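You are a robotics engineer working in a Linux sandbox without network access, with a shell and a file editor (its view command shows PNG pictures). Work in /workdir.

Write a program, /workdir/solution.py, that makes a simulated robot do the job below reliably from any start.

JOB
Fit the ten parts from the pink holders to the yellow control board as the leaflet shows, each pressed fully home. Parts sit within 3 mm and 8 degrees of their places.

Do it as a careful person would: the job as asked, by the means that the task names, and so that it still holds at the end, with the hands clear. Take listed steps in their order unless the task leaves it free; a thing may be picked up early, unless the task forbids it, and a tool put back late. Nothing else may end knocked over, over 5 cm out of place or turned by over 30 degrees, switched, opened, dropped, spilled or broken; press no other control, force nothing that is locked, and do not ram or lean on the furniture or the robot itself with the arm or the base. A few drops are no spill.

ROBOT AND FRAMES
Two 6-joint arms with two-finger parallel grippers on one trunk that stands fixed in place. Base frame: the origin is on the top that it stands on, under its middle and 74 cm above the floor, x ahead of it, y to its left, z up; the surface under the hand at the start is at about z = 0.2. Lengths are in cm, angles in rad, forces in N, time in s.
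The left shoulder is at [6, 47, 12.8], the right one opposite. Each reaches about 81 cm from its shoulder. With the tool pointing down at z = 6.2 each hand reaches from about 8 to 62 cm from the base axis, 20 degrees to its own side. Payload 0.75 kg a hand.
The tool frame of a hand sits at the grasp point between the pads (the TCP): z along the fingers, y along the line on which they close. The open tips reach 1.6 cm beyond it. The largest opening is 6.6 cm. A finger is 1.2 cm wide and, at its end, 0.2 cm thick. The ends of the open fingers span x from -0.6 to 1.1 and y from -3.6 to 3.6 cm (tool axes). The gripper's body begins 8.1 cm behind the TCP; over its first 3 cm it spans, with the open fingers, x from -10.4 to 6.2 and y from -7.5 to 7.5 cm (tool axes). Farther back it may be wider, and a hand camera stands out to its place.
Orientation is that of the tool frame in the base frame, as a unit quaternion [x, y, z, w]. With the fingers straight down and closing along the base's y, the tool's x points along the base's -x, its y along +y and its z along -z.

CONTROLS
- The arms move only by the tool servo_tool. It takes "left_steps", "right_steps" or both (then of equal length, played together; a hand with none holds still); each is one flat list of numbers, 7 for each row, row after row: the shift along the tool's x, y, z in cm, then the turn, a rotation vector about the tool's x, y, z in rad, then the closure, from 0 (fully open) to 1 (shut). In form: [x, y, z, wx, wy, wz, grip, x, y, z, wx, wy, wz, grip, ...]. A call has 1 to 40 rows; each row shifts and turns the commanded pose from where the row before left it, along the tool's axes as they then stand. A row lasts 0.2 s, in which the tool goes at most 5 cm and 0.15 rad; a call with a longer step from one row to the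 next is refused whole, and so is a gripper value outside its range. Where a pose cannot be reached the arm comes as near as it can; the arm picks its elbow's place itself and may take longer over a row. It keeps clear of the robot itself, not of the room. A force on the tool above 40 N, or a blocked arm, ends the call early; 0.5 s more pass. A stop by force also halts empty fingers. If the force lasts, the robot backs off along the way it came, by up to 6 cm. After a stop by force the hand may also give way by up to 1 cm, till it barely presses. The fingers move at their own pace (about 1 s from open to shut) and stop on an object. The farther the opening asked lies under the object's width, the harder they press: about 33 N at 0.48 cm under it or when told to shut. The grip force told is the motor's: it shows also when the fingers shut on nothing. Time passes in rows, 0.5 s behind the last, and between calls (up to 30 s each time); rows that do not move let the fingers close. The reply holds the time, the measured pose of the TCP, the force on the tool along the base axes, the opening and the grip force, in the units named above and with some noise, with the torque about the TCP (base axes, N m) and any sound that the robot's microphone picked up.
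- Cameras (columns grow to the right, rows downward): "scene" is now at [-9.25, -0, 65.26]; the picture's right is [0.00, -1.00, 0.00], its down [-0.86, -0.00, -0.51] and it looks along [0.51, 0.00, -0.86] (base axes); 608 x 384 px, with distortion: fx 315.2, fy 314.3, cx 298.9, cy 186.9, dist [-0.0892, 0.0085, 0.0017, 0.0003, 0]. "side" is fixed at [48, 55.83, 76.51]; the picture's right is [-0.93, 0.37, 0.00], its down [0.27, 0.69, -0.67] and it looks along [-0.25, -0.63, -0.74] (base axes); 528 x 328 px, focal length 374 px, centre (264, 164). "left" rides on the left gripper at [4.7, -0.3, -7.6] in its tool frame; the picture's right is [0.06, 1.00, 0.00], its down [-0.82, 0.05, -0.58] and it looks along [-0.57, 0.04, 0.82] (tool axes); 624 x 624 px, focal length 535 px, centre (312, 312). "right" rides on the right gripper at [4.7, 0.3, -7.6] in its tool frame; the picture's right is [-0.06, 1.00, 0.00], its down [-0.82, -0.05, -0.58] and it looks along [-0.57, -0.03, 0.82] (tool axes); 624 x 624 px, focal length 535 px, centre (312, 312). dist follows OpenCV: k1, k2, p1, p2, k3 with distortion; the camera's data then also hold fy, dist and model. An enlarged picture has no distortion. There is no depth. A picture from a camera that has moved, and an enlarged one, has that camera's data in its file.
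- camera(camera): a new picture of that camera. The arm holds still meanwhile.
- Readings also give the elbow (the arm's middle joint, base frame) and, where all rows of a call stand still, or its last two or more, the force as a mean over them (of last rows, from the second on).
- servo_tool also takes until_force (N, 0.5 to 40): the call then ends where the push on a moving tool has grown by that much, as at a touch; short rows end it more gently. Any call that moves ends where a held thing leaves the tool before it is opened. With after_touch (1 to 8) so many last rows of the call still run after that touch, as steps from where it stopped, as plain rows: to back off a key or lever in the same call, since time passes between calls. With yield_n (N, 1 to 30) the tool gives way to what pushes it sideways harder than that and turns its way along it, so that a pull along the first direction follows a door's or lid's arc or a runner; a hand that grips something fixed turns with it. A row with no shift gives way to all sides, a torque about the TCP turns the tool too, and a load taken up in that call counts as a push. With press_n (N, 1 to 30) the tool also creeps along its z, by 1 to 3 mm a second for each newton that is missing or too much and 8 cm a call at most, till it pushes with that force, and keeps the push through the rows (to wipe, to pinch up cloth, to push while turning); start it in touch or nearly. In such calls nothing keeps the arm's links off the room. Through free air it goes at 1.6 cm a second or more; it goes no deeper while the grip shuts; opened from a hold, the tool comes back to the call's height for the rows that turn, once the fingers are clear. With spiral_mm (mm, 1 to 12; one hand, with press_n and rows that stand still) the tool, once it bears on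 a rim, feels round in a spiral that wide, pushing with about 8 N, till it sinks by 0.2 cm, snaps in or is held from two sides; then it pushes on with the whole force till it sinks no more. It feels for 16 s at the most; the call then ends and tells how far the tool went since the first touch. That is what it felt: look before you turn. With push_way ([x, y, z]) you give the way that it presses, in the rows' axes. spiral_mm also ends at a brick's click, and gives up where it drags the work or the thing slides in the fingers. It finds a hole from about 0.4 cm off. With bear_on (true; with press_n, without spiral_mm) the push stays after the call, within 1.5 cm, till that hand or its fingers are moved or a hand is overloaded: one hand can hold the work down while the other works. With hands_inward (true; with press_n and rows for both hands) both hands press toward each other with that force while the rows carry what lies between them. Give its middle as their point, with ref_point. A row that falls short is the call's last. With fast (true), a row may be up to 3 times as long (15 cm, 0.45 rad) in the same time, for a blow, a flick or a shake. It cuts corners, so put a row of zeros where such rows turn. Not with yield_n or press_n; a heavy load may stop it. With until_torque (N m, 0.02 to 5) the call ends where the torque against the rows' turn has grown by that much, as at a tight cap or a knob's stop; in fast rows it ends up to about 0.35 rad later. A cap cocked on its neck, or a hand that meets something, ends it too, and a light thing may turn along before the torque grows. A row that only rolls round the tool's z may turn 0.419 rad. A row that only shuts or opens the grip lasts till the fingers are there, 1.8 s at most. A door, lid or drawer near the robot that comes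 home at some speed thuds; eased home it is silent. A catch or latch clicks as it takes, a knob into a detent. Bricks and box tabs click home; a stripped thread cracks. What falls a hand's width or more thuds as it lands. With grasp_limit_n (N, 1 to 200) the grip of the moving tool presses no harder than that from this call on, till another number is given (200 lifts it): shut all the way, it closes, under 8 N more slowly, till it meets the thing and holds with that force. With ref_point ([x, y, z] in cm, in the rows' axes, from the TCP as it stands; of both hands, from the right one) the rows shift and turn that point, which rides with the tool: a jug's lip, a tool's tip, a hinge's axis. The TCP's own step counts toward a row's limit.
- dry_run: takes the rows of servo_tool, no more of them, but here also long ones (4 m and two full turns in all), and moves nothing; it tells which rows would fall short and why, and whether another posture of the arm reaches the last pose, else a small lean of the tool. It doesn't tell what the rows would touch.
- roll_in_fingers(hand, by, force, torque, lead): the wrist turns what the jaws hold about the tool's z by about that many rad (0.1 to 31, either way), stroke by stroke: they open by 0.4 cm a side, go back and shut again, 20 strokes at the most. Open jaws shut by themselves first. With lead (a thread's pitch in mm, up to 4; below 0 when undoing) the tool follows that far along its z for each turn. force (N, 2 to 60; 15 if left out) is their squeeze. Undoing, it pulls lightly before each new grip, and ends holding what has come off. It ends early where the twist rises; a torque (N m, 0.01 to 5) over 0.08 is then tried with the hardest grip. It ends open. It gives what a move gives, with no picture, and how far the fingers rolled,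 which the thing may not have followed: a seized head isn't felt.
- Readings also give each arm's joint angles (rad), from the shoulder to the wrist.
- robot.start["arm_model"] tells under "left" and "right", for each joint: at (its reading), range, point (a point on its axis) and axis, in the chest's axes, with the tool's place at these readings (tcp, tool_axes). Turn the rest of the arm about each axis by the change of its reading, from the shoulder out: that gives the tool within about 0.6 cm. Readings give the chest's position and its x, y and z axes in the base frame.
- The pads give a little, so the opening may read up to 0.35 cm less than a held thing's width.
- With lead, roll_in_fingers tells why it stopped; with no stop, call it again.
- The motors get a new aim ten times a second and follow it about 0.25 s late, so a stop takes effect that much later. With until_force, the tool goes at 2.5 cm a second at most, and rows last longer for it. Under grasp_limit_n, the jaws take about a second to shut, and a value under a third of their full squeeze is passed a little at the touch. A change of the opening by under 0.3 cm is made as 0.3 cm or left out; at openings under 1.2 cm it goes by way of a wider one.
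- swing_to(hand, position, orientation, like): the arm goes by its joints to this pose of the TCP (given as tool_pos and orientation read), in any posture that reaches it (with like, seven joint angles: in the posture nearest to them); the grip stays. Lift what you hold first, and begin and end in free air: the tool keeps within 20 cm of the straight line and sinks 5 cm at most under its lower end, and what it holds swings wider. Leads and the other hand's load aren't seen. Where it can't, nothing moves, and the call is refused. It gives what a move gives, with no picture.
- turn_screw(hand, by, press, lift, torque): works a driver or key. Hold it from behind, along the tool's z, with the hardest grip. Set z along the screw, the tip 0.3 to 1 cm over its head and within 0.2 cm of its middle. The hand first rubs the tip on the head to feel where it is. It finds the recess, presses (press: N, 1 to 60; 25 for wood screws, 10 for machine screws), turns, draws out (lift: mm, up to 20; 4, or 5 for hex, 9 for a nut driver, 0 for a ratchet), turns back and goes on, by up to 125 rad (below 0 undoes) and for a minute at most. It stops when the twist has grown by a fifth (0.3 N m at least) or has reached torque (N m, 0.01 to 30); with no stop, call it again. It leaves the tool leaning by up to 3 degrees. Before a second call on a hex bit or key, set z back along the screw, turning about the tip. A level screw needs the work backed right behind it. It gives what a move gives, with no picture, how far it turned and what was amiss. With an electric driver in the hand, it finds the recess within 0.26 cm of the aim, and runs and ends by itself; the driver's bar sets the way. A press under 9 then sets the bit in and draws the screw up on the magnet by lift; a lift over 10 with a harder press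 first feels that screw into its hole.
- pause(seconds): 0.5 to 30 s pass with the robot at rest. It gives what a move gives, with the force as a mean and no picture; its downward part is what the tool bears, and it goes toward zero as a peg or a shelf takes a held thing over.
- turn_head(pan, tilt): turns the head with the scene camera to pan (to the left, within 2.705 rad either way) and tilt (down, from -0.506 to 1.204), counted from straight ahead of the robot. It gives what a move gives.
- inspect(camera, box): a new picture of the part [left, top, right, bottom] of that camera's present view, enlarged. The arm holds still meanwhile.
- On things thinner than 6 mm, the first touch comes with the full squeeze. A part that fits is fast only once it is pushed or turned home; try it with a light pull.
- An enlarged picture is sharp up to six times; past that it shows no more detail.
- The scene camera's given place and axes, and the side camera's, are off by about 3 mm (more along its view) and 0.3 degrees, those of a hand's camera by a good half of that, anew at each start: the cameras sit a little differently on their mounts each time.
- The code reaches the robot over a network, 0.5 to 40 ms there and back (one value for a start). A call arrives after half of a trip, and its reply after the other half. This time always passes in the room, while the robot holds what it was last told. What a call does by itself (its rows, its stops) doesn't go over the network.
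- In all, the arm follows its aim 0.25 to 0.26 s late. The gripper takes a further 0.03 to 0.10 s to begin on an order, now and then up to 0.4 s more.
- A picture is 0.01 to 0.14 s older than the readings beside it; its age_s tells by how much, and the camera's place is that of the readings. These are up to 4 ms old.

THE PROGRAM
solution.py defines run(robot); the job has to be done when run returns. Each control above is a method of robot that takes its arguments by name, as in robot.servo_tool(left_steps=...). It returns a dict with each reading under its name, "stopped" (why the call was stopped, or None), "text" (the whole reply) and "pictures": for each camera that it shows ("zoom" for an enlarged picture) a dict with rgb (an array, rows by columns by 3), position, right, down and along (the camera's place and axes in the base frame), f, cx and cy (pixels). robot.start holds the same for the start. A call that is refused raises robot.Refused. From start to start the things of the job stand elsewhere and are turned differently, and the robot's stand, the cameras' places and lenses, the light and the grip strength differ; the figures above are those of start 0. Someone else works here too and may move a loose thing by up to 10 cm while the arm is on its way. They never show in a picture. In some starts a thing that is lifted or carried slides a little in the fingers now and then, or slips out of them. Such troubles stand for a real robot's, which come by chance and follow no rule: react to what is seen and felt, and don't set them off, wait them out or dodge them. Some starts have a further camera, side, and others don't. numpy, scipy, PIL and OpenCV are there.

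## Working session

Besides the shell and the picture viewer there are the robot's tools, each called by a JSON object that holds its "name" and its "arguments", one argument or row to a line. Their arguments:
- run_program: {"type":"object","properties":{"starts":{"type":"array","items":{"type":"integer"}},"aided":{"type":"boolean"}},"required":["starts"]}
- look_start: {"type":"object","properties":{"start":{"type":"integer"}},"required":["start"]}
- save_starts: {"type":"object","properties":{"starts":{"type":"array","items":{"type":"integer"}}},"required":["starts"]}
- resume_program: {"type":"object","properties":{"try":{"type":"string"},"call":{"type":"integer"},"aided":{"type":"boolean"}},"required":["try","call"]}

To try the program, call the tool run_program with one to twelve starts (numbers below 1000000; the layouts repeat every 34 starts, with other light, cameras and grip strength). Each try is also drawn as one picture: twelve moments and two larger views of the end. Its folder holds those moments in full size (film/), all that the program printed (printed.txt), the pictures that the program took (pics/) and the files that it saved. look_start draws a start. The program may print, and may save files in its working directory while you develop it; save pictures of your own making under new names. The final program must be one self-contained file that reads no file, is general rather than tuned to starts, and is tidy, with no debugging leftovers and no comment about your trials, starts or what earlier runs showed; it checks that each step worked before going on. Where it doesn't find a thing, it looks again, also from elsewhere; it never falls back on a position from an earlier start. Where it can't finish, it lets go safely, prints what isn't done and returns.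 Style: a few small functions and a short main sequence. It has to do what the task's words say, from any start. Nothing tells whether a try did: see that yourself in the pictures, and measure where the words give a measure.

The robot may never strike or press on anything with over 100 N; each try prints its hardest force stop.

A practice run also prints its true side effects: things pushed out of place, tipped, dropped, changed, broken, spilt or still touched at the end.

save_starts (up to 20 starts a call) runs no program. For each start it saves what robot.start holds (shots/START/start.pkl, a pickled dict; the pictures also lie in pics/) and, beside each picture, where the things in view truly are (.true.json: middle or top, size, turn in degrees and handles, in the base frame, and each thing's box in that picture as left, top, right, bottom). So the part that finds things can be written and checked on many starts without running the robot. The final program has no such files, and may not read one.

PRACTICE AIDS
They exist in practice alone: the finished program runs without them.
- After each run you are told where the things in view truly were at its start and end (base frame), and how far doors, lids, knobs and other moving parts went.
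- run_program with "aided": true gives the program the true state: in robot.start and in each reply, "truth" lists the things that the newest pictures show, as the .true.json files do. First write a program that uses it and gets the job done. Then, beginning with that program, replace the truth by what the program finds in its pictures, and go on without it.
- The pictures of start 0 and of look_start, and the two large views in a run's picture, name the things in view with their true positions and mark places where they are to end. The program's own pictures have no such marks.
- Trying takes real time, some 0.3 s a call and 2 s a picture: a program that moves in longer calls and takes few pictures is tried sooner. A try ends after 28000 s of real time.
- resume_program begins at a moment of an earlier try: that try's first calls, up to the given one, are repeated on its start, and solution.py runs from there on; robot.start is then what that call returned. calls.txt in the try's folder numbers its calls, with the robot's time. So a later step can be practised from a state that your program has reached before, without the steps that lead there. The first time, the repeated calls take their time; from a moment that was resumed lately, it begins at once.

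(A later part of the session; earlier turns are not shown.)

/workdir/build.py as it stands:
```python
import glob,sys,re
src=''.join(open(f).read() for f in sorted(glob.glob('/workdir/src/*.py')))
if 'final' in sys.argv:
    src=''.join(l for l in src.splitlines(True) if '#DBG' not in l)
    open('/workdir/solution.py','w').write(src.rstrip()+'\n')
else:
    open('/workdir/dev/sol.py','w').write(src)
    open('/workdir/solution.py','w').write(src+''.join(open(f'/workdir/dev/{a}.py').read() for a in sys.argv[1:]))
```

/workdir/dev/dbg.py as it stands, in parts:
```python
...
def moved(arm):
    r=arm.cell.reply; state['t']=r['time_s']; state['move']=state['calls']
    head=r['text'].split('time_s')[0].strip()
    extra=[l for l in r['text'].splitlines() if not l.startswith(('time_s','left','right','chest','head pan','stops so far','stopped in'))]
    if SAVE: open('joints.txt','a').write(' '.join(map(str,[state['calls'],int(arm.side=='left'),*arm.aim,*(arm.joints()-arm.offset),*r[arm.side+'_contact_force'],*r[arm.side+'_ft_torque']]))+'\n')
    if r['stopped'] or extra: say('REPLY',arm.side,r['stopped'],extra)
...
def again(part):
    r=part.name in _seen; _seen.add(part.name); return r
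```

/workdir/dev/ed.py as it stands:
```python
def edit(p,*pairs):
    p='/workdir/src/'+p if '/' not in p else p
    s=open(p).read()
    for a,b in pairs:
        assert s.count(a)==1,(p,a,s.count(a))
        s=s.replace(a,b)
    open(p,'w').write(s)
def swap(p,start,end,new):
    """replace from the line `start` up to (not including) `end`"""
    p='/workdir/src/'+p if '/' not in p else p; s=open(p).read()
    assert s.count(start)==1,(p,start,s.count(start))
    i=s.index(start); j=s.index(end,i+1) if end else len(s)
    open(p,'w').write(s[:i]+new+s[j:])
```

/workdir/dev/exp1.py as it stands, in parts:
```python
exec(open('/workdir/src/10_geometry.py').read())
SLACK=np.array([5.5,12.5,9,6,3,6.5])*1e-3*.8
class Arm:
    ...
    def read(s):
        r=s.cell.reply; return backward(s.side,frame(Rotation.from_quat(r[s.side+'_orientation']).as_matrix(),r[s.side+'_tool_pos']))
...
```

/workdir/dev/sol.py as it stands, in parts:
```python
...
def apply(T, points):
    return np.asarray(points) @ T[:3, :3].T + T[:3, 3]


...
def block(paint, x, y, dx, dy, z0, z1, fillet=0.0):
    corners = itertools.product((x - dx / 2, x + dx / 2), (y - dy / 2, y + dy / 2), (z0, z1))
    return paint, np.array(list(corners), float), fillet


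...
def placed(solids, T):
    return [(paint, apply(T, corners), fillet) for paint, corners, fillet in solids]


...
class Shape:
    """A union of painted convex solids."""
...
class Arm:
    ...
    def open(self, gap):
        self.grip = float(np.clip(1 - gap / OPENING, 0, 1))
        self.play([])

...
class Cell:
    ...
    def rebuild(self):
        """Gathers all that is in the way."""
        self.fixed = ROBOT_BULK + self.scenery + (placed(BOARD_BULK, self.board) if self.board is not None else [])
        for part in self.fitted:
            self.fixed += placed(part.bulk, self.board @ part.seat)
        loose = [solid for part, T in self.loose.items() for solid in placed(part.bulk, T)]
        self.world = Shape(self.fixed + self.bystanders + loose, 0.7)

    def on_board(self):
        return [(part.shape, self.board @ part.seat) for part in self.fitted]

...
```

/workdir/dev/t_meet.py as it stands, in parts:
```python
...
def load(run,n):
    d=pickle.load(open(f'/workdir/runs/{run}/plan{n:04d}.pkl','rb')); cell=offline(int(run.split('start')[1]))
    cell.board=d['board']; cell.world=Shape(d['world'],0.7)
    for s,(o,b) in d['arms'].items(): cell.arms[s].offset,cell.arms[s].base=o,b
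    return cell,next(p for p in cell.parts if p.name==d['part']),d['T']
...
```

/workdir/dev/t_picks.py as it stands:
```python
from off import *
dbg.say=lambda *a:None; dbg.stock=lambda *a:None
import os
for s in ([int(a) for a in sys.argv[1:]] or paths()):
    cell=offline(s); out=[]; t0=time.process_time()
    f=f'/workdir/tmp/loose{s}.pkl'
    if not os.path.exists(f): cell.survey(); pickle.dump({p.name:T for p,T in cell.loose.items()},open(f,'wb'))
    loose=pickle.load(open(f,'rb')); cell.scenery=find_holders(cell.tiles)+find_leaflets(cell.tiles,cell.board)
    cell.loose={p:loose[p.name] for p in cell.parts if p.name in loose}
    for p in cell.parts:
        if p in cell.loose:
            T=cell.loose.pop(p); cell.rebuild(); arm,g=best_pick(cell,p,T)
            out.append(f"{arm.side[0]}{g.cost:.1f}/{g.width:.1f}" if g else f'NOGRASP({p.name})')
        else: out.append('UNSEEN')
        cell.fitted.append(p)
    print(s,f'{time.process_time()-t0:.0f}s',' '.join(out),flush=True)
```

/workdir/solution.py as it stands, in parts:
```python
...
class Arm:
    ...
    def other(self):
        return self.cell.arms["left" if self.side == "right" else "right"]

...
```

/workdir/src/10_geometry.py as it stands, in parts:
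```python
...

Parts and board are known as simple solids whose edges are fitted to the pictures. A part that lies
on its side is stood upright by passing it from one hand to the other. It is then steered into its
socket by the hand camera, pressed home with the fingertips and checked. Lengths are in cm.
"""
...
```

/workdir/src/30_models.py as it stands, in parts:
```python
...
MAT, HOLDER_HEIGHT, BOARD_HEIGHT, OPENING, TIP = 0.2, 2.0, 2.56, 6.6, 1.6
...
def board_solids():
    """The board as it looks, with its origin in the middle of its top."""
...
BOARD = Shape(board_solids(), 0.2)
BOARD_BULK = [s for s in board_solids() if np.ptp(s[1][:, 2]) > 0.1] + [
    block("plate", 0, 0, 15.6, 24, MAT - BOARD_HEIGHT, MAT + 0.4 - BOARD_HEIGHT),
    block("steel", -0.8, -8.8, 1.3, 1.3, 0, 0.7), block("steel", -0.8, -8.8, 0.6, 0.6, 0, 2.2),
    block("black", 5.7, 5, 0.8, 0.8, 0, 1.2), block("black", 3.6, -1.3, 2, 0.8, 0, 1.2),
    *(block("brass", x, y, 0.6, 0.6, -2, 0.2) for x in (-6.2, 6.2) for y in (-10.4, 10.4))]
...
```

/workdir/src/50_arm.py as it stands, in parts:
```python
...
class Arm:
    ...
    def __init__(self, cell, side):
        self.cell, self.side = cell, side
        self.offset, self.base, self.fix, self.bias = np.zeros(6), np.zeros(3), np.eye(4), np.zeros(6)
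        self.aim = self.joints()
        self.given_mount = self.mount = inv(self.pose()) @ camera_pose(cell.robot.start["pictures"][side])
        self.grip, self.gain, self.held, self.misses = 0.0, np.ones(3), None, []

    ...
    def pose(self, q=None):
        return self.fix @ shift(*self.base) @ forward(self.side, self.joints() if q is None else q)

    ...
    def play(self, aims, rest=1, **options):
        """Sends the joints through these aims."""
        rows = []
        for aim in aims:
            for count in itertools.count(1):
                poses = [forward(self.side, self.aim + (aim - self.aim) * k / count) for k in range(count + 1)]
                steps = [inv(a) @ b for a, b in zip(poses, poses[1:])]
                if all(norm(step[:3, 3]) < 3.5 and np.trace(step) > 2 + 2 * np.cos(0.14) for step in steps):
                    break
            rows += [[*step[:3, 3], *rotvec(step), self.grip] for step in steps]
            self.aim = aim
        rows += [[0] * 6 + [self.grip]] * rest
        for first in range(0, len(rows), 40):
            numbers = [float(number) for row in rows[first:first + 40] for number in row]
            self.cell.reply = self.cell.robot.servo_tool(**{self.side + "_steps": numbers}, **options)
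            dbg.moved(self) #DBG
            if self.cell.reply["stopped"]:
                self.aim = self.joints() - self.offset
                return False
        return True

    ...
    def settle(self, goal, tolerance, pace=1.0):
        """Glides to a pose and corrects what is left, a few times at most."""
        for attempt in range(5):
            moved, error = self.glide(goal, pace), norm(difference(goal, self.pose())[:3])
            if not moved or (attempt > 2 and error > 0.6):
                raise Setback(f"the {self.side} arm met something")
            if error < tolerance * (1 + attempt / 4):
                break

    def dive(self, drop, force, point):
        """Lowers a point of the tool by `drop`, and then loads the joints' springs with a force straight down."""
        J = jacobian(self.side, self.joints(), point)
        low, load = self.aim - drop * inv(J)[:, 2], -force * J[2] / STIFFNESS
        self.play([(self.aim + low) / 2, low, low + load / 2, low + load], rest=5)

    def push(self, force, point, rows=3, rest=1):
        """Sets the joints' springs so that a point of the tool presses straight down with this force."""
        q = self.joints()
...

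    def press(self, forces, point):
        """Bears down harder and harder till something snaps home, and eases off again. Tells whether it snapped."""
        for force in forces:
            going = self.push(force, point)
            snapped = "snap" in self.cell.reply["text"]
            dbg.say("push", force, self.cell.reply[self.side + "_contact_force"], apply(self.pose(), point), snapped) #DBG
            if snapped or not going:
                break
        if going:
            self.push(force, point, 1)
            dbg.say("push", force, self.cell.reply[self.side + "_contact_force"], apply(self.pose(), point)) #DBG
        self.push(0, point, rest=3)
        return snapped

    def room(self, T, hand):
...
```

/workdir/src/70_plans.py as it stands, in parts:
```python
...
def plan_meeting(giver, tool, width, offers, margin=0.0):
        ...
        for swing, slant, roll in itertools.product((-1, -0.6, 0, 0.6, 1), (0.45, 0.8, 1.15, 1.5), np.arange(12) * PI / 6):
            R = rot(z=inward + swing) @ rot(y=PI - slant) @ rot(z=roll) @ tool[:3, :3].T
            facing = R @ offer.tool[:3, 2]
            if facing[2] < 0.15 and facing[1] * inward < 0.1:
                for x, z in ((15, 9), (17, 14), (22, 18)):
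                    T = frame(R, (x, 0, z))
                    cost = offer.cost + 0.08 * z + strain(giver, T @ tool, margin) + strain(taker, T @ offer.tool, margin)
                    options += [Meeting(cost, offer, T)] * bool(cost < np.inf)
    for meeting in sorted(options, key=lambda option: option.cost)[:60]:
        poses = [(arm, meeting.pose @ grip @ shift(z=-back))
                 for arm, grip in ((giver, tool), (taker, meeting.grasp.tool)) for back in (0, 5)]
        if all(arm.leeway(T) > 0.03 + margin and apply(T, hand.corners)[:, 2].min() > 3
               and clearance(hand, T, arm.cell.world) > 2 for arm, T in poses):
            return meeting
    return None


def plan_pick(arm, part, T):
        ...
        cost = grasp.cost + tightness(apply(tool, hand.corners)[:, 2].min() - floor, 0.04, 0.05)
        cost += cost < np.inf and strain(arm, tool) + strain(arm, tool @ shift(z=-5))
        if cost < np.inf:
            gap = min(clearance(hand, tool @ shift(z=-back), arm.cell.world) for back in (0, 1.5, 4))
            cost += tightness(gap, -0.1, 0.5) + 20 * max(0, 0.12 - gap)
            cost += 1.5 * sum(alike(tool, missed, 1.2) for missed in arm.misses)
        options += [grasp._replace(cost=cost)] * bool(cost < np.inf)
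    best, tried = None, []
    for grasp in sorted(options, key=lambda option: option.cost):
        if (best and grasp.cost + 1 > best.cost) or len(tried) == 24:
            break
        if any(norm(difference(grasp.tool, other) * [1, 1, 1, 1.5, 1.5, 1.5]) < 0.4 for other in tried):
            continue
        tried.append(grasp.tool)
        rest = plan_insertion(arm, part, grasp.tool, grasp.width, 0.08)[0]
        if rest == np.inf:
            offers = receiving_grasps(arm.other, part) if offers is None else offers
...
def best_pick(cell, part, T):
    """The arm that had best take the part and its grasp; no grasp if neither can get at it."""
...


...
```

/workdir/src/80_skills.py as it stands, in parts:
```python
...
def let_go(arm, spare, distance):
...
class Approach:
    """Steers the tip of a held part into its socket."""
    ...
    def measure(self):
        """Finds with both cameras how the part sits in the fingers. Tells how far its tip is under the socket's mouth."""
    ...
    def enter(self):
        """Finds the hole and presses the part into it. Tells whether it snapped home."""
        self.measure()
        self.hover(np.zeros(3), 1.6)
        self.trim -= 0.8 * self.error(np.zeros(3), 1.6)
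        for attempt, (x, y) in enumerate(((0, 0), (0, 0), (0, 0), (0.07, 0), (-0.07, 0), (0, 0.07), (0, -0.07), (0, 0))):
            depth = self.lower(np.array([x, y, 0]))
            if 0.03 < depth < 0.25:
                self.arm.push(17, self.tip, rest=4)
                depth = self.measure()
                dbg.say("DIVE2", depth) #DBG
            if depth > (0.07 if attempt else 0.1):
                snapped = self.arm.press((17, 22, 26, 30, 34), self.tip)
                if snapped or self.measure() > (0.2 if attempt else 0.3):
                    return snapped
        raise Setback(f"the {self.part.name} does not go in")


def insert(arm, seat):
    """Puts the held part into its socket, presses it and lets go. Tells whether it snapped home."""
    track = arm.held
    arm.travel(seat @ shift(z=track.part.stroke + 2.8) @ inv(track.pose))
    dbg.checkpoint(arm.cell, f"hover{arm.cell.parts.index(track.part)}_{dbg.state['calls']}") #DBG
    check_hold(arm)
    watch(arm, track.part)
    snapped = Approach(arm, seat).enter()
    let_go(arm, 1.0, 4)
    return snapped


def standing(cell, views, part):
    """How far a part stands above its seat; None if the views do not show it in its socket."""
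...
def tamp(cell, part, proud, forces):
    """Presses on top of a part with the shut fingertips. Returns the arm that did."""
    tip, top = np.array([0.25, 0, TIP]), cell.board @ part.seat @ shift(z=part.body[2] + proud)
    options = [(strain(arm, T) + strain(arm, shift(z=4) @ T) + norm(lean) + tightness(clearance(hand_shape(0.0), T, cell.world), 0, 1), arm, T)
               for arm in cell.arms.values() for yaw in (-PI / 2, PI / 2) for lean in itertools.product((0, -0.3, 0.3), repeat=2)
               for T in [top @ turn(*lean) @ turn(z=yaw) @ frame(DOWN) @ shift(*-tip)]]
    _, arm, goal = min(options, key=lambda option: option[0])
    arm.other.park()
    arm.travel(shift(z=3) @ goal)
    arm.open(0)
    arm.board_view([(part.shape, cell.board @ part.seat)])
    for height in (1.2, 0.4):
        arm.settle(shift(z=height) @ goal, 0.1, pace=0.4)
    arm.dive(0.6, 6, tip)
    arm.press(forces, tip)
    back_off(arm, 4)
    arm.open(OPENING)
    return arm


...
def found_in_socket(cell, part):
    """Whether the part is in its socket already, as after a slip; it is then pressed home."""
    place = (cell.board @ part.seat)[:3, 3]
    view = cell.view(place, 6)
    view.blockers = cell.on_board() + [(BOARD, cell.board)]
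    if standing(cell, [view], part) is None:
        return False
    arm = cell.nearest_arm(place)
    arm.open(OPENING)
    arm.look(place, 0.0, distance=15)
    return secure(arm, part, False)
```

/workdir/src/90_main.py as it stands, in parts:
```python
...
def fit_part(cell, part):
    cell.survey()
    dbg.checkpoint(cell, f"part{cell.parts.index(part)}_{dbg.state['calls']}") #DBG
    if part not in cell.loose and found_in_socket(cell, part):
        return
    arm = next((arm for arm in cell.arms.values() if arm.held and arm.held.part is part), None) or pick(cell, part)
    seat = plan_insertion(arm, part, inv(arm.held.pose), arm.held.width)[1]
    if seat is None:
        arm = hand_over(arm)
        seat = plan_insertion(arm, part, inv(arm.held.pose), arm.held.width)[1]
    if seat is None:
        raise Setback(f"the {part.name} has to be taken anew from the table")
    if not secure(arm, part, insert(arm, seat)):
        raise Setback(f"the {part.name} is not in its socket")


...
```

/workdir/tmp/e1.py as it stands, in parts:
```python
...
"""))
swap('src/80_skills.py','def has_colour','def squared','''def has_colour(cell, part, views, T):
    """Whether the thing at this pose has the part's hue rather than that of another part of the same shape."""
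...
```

```bash
cd /workdir; cp -r src old/src_ctx8a; python3 - <<'E'
import sys; sys.path.insert(0,'dev')
from ed import *
edit('30_models.py',('''BOARD_BULK = [s for s in board_solids() if np.ptp(s[1][:, 2]) > 0.1] + [
    block("plate", 0, 0, 15.6, 24, MAT - BOARD_HEIGHT, MAT + 0.4 - BOARD_HEIGHT),''','''BOARD_BULK = [solid for solid in board_solids() if np.ptp(solid[1][:, 2]) > 0.5] + [
    block("yellow", 0, 0, 13.6, 22, -0.45, 0), block("plate", 0, 0, 15.6, 24, MAT - BOARD_HEIGHT, MAT + 0.4 - BOARD_HEIGHT),'''))
edit('70_plans.py',('key=lambda option: option.cost)[:60]:','key=lambda option: option.cost):'))
edit('50_arm.py',
('self.grip, self.gain, self.held, self.misses = 0.0, np.ones(3), None, []','self.grip, self.gain, self.held, self.misses, self.snapped = 0.0, np.ones(3), None, [], False'),
('''            dbg.moved(self) #DBG
            if self.cell.reply["stopped"]:''','''            dbg.moved(self) #DBG
            self.snapped |= "snap" in self.cell.reply["text"]
            if self.cell.reply["stopped"]:'''),
('''            if not moved or (attempt > 2 and error > 0.6):''','''            resisted = attempt > 2 or norm(self.cell.reply[self.side + "_contact_force"]) > 20
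            if not moved or (resisted and error > 0.6):'''),
('''eases off again. Tells whether it snapped."""''','''eases off again."""'''),
('''            snapped = "snap" in self.cell.reply["text"]
            dbg.say("push", force, self.cell.reply[self.side + "_contact_force"], apply(self.pose(), point), snapped) #DBG
            if snapped or not going:''','''            dbg.say("push", force, self.cell.reply[self.side + "_contact_force"], apply(self.pose(), point), self.snapped) #DBG
            if self.snapped or not going:'''),
('''        self.push(0, point, rest=3)
        return snapped
''','''        self.push(0, point, rest=3)
'''))
edit('80_skills.py',
('''        """Finds the hole and presses the part into it. Tells whether it snapped home."""
        self.measure()''','''        """Finds the hole and presses the part into it."""
        self.arm.snapped = False
        self.measure()'''),
('''                snapped = self.arm.press((17, 22, 26, 30, 34), self.tip)
                if snapped or self.measure() > (0.2 if attempt else 0.3):
                    return snapped''','''                self.arm.press((17, 22, 26, 30, 33), self.tip)
                if self.arm.snapped or self.measure() > (0.2 if attempt else 0.3):
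                    return'''),
('''    snapped = Approach(arm, seat).enter()
    let_go(arm, 1.0, 4)
    return snapped''','''    Approach(arm, seat).enter()
    let_go(arm, 1.0, 4)
    return arm.snapped'''),
('''    arm.dive(0.6, 6, tip)
''','''    arm.snapped = False
    arm.dive(0.6, 6, tip)
'''),
('''    place = (cell.board @ part.seat)[:3, 3]
    view = cell.view(place, 6)
    view.blockers = cell.on_board() + [(BOARD, cell.board)]
    if standing(cell, [view], part) is None:
        return False
''','''    place = (cell.board @ part.seat)[:3, 3]
    if part in cell.loose and norm(apply(cell.loose[part], part.middle)[:2] - place[:2]) > 1.5:
        return False
    view = cell.view(place, 6)
    view.blockers = cell.on_board() + [(BOARD, cell.board)]
    if standing(cell, [view], part) is None:
        return False
    cell.loose.pop(part, None)
    cell.rebuild()
'''))
edit('90_main.py',('if part not in cell.loose and found_in_socket(cell, part):','if found_in_socket(cell, part):'))
E
python3 build.py; cd dev; time python3 t_meet.py 034_start63 1018 1084; python3 - <<'E'
from t_meet import *
for n in (120,147,174):
    cell,part,T=load('034_start62',n); cell.world=Shape([s for s in cell.world.solids if s[0]!='yellow']+placed([s for s in BOARD_BULK if s[0]=='yellow'],cell.board),0.7)
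    arm,g=best_pick(cell,part,T); print(arm.side,g.cost,g.width,g.opening,g.tool[:3,2])
E
```

```text
1018 grey plug right 4.1 2.25 [-0.91  0.    0.41] [1.18 0.   0.6 ] offers 660 (np.float64(2.55), np.float64(1.4), np.float64(2.8), array([ 0.,  0., -1.]), array([ 0.  , -0.25,  2.4 ]), np.float32(0.30859667))
    [(True, 0.26), (True, 0.26), (True, 0.25), (True, 0.21), (True, 0.25), (True, 0.26), (True, 0.23), (True, 0.25), (True, 0.25), (True, 0.26), (True, 0.25), (True, 0.23)]
1084 grey plug right 4.0 2.25 [-0.93  0.    0.37] [1.24 0.   0.19] offers 660 (np.float64(1.4), np.float64(1.4), np.float64(2.8), array([ 0.,  0., -1.]), array([0.  , 0.25, 2.4 ]), np.float32(0.44254065))
    [(True, 0.4), (True, 0.36), (True, 0.4), (True, 0.31), (True, 0.41), (True, 0.35), (True, 0.41), (True, 0.4), (True, 0.4), (True, 0.29), (True, 0.36), (True, 0.4)]
right 8.804032259184314 3.39 4.1 [-0.99 -0.15  0.  ]
right 8.675955778205704 3.39 4.8 [-0.99 -0.15  0.  ]
right 8.483642389510303 3.39 4.1 [-0.99 -0.14  0.  ]
real	0m48.369s
user	0m47.550s
sys	0m0.154s
```

```bash
cd /workdir; python3 - <<'E'
import cv2,glob,numpy as np,re
ims=[]
for d in sorted(glob.glob('runs/03[34]_*')):
    ns=[int(m) for m in re.findall(r'#(\d+) calibrate',open(d+'/dbg.txt').read())]
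    i=cv2.imread(f'{d}/ov/{ns[0]:03d}.jpg'); ims.append(cv2.resize(i,(300,300),interpolation=cv2.INTER_AREA))
cv2.imwrite('tmp/a.png',np.vstack([np.hstack(ims[k:k+6]) for k in range(0,24,6)]))
E
```

```text
(no output)
```

View /workdir/tmp/a.png

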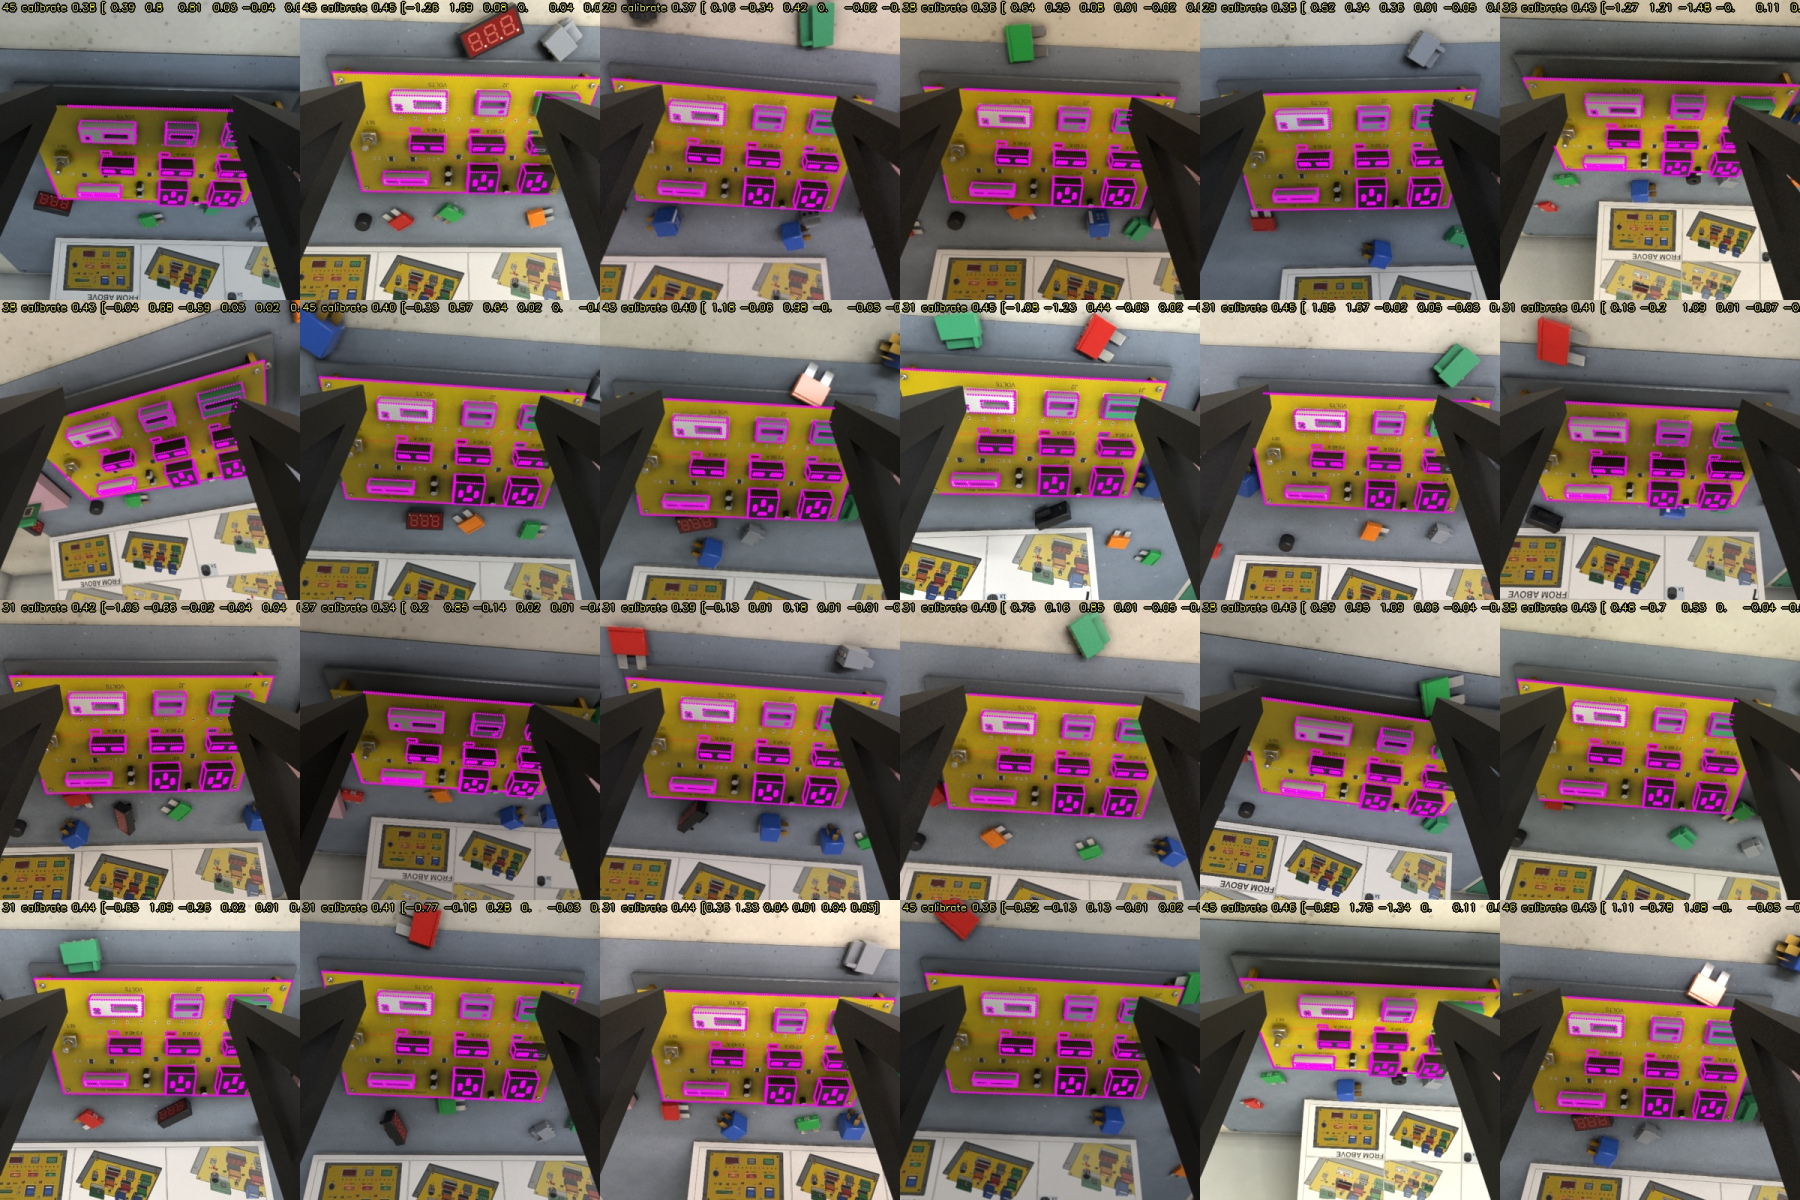

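```bash
cd /workdir/dev; (timeout 560 python3 t_picks.py 34 35 36 37 38 39 40 41 42 43 44 45 58 59 60 61 62 > ../tmp/p1.txt 2>&1 &  timeout 560 python3 t_picks.py 46 47 48 49 50 51 52 53 54 55 56 57 63 64 65 66 67 > ../tmp/p2.txt 2>&1; wait); cat ../tmp/p1.txt ../tmp/p2.txt
```

```text
34 51s r4.6/2.9 r3.1/2.9 l2.6/2.9 l6.6/2.6 l3.0/2.6 r1.5/5.0 r3.6/3.0 l5.5/2.2 r3.2/4.6 r0.3/2.0
35 52s l8.2/3.4 l3.1/2.9 l3.3/2.9 l7.9/2.6 r4.0/2.6 r1.5/5.0 l4.5/3.0 l8.6/1.4 r1.4/4.6 r8.0/2.0
36 50s l6.3/2.9 r6.5/3.4 l2.7/2.9 r7.5/2.6 l3.8/2.6 r1.5/5.0 r3.0/3.0 l7.4/2.5 r2.8/4.6 r0.1/2.0
37 57s r2.6/2.9 r2.6/2.9 l2.6/2.9 r6.0/2.6 l3.3/2.6 r1.5/5.0 l3.7/3.0 l4.2/2.2 r2.6/4.6 r0.1/2.0
38 49s l4.7/2.9 r2.6/2.9 l3.1/2.9 l7.8/2.6 r3.9/2.6 r1.3/5.0 l3.6/3.0 l3.8/2.2 r0.7/2.2 r0.3/2.0
39 72s l4.4/2.9 r2.6/2.9 r4.3/2.9 l6.2/2.6 l5.7/3.6 r1.5/5.0 l5.8/2.5 l6.2/2.2 r2.5/4.6 r6.8/2.0
40 56s r4.5/2.9 r2.6/2.9 l10.1/2.9 r8.5/3.6 l3.0/2.6 r1.5/5.0 l3.5/3.0 r3.9/2.2 r5.7/4.6 r8.9/2.0
41 53s l9.8/2.9 r5.1/2.9 l2.6/2.9 l5.4/2.6 l4.3/2.6 r1.3/5.0 r2.0/3.0 l7.9/2.2 r1.0/4.6 r8.0/2.0
42 75s l6.5/2.9 r2.6/2.9 l2.6/2.9 r6.4/2.6 r3.0/2.6 r1.5/5.0 l5.0/3.0 l3.8/2.2 r2.5/4.6 r0.1/2.0
46 49s r4.8/2.9 r8.1/2.9 l2.6/2.9 l4.3/2.6 l2.7/2.6 r1.2/5.0 l4.1/3.0 l3.8/2.2 r3.8/4.6 r0.1/2.0
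47 43s r3.0/2.9 r2.8/2.9 l2.6/2.9 l6.1/2.6 l2.9/2.6 r1.5/5.0 l2.9/3.0 l7.9/2.5 r0.5/4.6 r0.1/2.0
48 83s l4.4/2.9 r3.2/2.9 l3.1/2.9 r2.7/2.6 l3.3/2.6 r1.5/5.0 r2.3/3.0 l3.8/2.2 r3.7/4.6 l5.6/2.0
49 51s r3.3/2.9 r2.6/2.9 r4.5/2.9 l7.1/2.6 l2.9/2.6 r1.5/5.0 r5.4/3.0 l3.9/2.2 r1.4/4.6 r0.1/2.0
50 61s l4.8/2.9 r2.6/2.9 l3.1/2.9 r8.3/3.6 r3.1/2.6 r1.5/5.0 l3.5/3.0 l5.0/2.2 r0.7/4.6 r6.4/2.0
51 51s r2.9/2.9 r5.4/2.9 l2.7/2.9 l6.7/2.6 l4.0/2.6 r1.5/5.0 l3.3/3.0 l3.8/2.2 r1.3/4.6 l4.1/2.0
52 44s r4.9/2.9 r7.7/2.9 l2.8/2.9 l2.7/2.6 l2.7/2.6 r1.5/5.0 l3.3/3.0 l5.3/2.2 r8.0/4.6 r0.1/2.0
53 56s l4.7/2.9 r2.7/2.9 l3.7/2.9 l7.2/2.6 r2.9/2.6 r1.2/5.0 l3.3/3.0 l7.4/2.5 r1.3/4.6 r0.3/2.0
54 66s l4.4/2.9 r7.6/3.4 l6.2/2.9 r2.8/2.6 l2.8/2.6 r1.5/5.0 l2.8/3.0 l4.1/2.2 r2.2/4.6 r0.3/2.0
```

```bash
cd /workdir; python3 - <<'E'
import sys; sys.path.insert(0,'dev')
from ed import *
edit('10_geometry.py',('''Parts and board are known as simple solids whose edges are fitted to the pictures. A part that lies
on its side is stood upright by passing it from one hand to the other. It is then steered into its
socket by the hand camera, pressed home with the fingertips and checked. Lengths are in cm.''',
'''Parts and board are known as simple solids whose edges are fitted to the pictures. A part that lies
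on its side is stood upright by passing it from one hand to the other. Watched by both hand cameras,
it is then steered into its socket, pressed home and checked. Lengths are in cm.'''))
E
python3 build.py final; grep -n -i "dbg\|/workdir\|truth" solution.py; python3 -m pyflakes solution.py 2>&1 | head; python3 -c "import ast;ast.parse(open('/workdir/solution.py').read())"; wc solution.py; head -22 solution.py; tail -58 solution.py; awk '{ if (length>135) c++ } END {print c, "long lines"}' solution.py
```

```text
python3.13: No module named pyflakes
 1742 11555 90536 solution.py
"""Fits ten loose parts to the control board.

Parts and board are known as simple solids whose edges are fitted to the pictures. A part that lies
on its side is stood upright by passing it from one hand to the other. Watched by both hand cameras,
it is then steered into its socket, pressed home and checked. Lengths are in cm.
"""
import collections
import functools
import itertools

import cv2
import numpy as np
from numpy.linalg import inv, norm
from scipy.optimize import least_squares
from scipy.spatial import ConvexHull
from scipy.spatial.transform import Rotation

PI, UP = np.pi, np.array([0, 0, 1.0])


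class Setback(Exception):
    """A step did not work out; it may be tried afresh."""

# ---------------------------------------------------------------- the job

def fit_part(cell, part):
    cell.survey()
    if found_in_socket(cell, part):
        return
    arm = next((arm for arm in cell.arms.values() if arm.held and arm.held.part is part), None) or pick(cell, part)
    seat = plan_insertion(arm, part, inv(arm.held.pose), arm.held.width)[1]
    if seat is None:
        arm = hand_over(arm)
        seat = plan_insertion(arm, part, inv(arm.held.pose), arm.held.width)[1]
    if seat is None:
        raise Setback(f"the {part.name} has to be taken anew from the table")
    if not secure(arm, part, insert(arm, seat)):
        raise Setback(f"the {part.name} is not in its socket")


def clear_hands(cell):
    """Lays down what is held and parks both arms, the empty hand first."""
    for arm in sorted(cell.arms.values(), key=lambda arm: arm.held is not None):
        for _ in range(3):
            try:
                arm.bias = np.zeros(6)
                if arm.held:
                    lift(arm, 4)
                    put_down(arm)
                elif arm.room(arm.pose(), arm.hand) < 3:
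                    let_go(arm, 1.0, 4)
                    lift(arm, 3)
                arm.park()
                break
            except (Setback, cell.robot.Refused) as trouble:
                print("While clearing the hands:", trouble)


def persist(cell, step, attempts):
    """Tries a step till it works; tells whether it did."""
    for cell.setbacks in range(attempts):
        try:
            step()
            return True
        except Exception as trouble:
            print("Setback:", trouble)
            clear_hands(cell)
    return False


def run(robot):
    cell = Cell(robot, parts_in_order())
    set_up = [cell.find_board] + [arm.calibrate for arm in cell.arms.values()]
    if all(persist(cell, step, 3) for step in set_up):
        for part in cell.parts * 2:
            if part not in cell.fitted:
                persist(cell, functools.partial(fit_part, cell, part), 10)
    clear_hands(cell)
    missing = [part.name for part in cell.parts if part not in cell.fitted]
    print("Not done: " + ", ".join(missing) if missing else "All ten parts are fitted.")
4 long lines
```

{"name": "run_program", "arguments": {
  "starts": [111,112]
}}

```text
start 111: the program ran to its end; ended at 1260 s after 915 calls; force stops 0; side effects: none; picture: runs/035_start111/film.png
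truly, at the start (base frame, cm): blue plug-in relay middle [21.4, 23.2, 1.4], turned 180.0 degrees; blue plug-in relay middle [46.7, 12.7, 1.5], turned -59.0 degrees; green controller card middle [29.2, -25.6, 3.2], turned -98.0 degrees; green blade fuse middle [21.5, 11.2, 0.5], turned 5.0 degrees; red blade fuse middle [45.1, -20.0, 0.6], turned 109.0 degrees; orange blade fuse middle [50.8, 25.7, 0.6], turned 119.0 degrees; green terminal plug middle [47.6, 2.5, 0.9], turned 145.0 degrees; grey terminal plug middle [41.6, -6.3, 0.9], turned -90.0 degrees; red display module middle [21.5, -16.1, 1.2], turned 16.0 degrees; black knob middle [33.8, -20.1, 1.0], turned -88.0 degrees; pink parts holder middle [33.4, 19.5, 1.1], turned -90.0 degrees; pink parts holder middle [23.9, -24.9, 1.4], turned -98.0 degrees; brass thumb nut middle [28.4, 32.2, 0.9], turned 90.0 degrees; control board leaflet middle [62.3, 0.7, 13.4], turned -92.0 degrees; ferrite bar middle [35.4, 41.0, 0.7], turned -94.0 degrees; copper secondary coil middle [26.6, 41.0, 1.2], turned -86.0 degrees
truly, at the end (base frame, cm): blue plug-in relay middle [36.1, 5.8, 4.7], turned -91.0 degrees; blue plug-in relay middle [36.1, 0.2, 4.7], turned -90.0 degrees; green controller card middle [36.4, -7.8, 5.1], turned -90.0 degrees; green blade fuse middle [31.8, 5.8, 4.6], turned -90.0 degrees; red blade fuse middle [31.8, 0.2, 4.6], turned -90.0 degrees; orange blade fuse middle [31.8, -5.4, 4.6], turned 90.0 degrees; green terminal plug middle [27.5, 5.6, 4.2], turned -90.0 degrees; grey terminal plug middle [27.6, 0.2, 4.2], turned -90.0 degrees; red display module middle [27.6, -6.0, 4.0], turned -90.0 degrees; black knob middle [31.4, -10.8, 4.7], turned -24.0 degrees; copper secondary coil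 middle [26.6, 41.0, 1.2], turned -86.0 degrees; brass thumb nut middle [28.4, 32.2, 0.9], turned 90.0 degrees; pink parts holder middle [23.7, -25.2, 1.4], turned -99.0 degrees; ferrite bar middle [35.4, 41.0, 0.7], turned -94.0 degrees; pink parts holder middle [33.4, 19.5, 1.1], turned -90.0 degrees; transformer foot plate middle [27.9, 55.0, 4.2], turned -90.0 degrees
Setback: the grey plug is not where it seemed to be
Setback: the display is not where it seemed to be
All ten parts are fitted.

start 112: the program ran to its end; ended at 1506 s after 1033 calls; force stops 0; side effects: none; picture: runs/035_start112/film.png
truly, at the start (base frame, cm): blue plug-in relay middle [18.0, 8.7, 1.5], turned -166.0 degrees; blue plug-in relay middle [53.4, 19.8, 1.5], turned 62.0 degrees; green controller card middle [30.9, -26.0, 3.2], turned -105.0 degrees; green blade fuse middle [43.2, 20.8, 0.6], turned -55.0 degrees; red blade fuse middle [39.5, -8.2, 0.6], turned -95.0 degrees; orange blade fuse middle [16.8, 22.3, 0.6], turned 119.0 degrees; green terminal plug middle [17.3, -2.0, 0.9], turned 112.0 degrees; grey terminal plug middle [37.7, -2.6, 0.9], turned -57.0 degrees; red display module middle [41.4, -29.5, 1.3], turned 38.0 degrees; black knob middle [40.7, -13.3, 1.0], turned 116.0 degrees; pink parts holder middle [28.4, 19.5, 1.1], turned -90.0 degrees; pink parts holder middle [25.6, -24.6, 1.4], turned -105.0 degrees; control board leaflet middle [54.8, -8.3, 13.4], turned -92.0 degrees; brass thumb nut middle [23.4, 32.2, 0.9], turned 90.0 degrees; ferrite bar middle [30.4, 41.0, 0.7], turned -94.0 degrees
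truly, at the end (base frame, cm): blue plug-in relay middle [31.2, 0.2, 4.7], turned -90.0 degrees; blue plug-in relay middle [31.1, 5.8, 4.7], turned -90.0 degrees; green controller card middle [31.3, -7.8, 5.1], turned -90.0 degrees; green blade fuse middle [26.7, 5.8, 4.6], turned 90.0 degrees; red blade fuse middle [26.7, 0.2, 4.6], turned -90.0 degrees; orange blade fuse middle [26.8, -5.4, 4.6], turned 90.0 degrees; green terminal plug middle [22.5, 5.6, 4.2], turned -90.0 degrees; grey terminal plug middle [22.6, 0.2, 4.2], turned -90.0 degrees; red display module middle [22.5, -6.0, 4.0], turned -90.0 degrees; black knob middle [26.4, -10.8, 4.7], turned 51.0 degrees; brass thumb nut middle [23.4, 32.2, 0.9], turned 90.0 degrees; copper secondary coil middle [21.6, 41.0, 1.2], turned -86.0 degrees; ferrite bar middle [30.4, 41.0, 0.7], turned -94.0 degrees; pink parts holder middle [25.5, -24.7, 1.4], turned -105.0 degrees; pink parts holder middle [28.4, 19.5, 1.1], turned -90.0 degrees; transformer foot plate middle [22.9, 55.0, 4.2], turned -90.0 degrees
Setback: no clear way for the left arm
Setback: the controller card does not go in
All ten parts are fitted.
```

View /workdir/runs/035_start112/film.png

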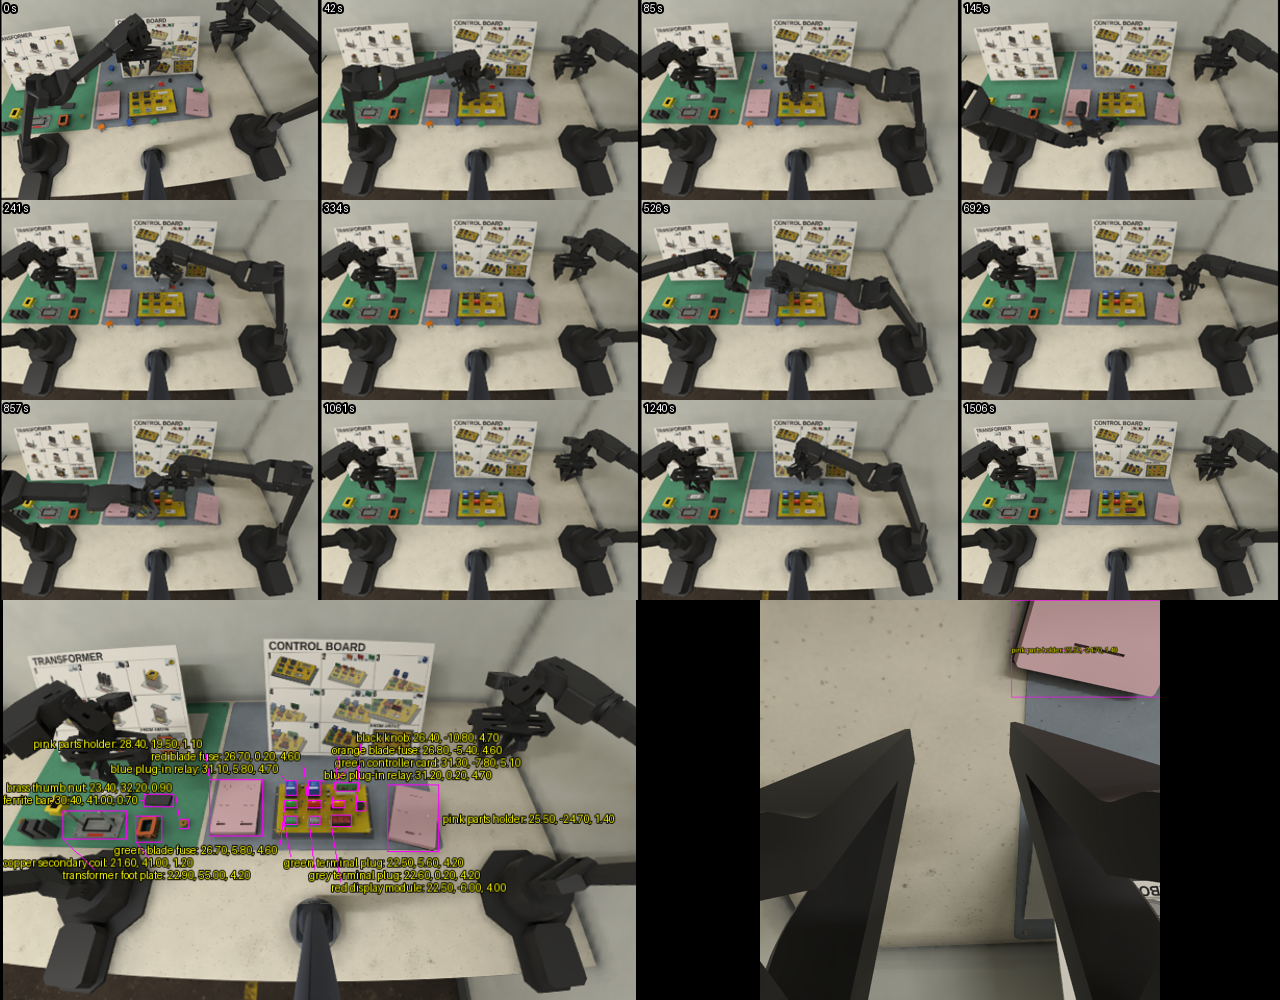

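```bash
cd /workdir; cp solution.py old/final_035.py; ls runs/035_start112 runs/035_start112/pics | head -30; sed -n 1,5p runs/035_start112/calls.txt | cut -c1-200
```

```text
runs/035_start112:
calls.txt
film
film.png
pics
printed.txt
solution.py

runs/035_start112/pics:
000_left.json
000_left.png
000_right.json
000_right.png
000_scene.json
000_scene.png
000_side.json
000_side.png
002_scene.json
002_scene.png
008_zoom.json
008_zoom.png
009_zoom.json
009_zoom.png
010_zoom.json
010_zoom.png
011_zoom.json
011_zoom.png
012_zoom.json
012_zoom.png
013_zoom.json
1 1.2 s turn_head
2 1.2 s camera
3 4.6 s servo_tool
4 5.3 s swing_to
5 7.1 s servo_tool
```

```bash
cd /workdir; ls pics start0/pics data | head -80 | tr '\n' ' '; python3 - <<'E'
import cv2,glob,numpy as np,re
ims=[]
for d in sorted(glob.glob('runs/034_*'))[:6]:
    t=open(d+'/dbg.txt').read()
    for pat,k in (('examine knob',0),('track knob',0),('STANDING knob',-2),('STANDING knob',-1)):
        ns=[int(m) for m in re.findall(r'#(\d+) '+pat,t)]
        i=cv2.imread(f'{d}/ov/{ns[k]:03d}.jpg'); ims.append(np.clip(255*(cv2.resize(i,(300,300),interpolation=cv2.INTER_AREA)/255)**.6,0,255).astype('u1'))
cv2.imwrite('tmp/a.png',np.vstack([np.hstack(ims[k:k+6]) for k in range(0,24,6)]))
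E
```

```text
data: d_start46 d_start47 d_start48 d_start49 d_start50 d_start51 d_start52 d_start53 d_start54 d_start55 d_start56 d_start57 d_start58 d_start59 d_start60 d_start61 d_start62 d_start63 d_start64 d_start65 d_start66 d_start67 d_start85 d_start88  pics:  start0/pics: 000_left.json 000_left.png 000_right.json 000_right.png 000_scene.json 000_scene.png 000_side.json 000_side.png 
```

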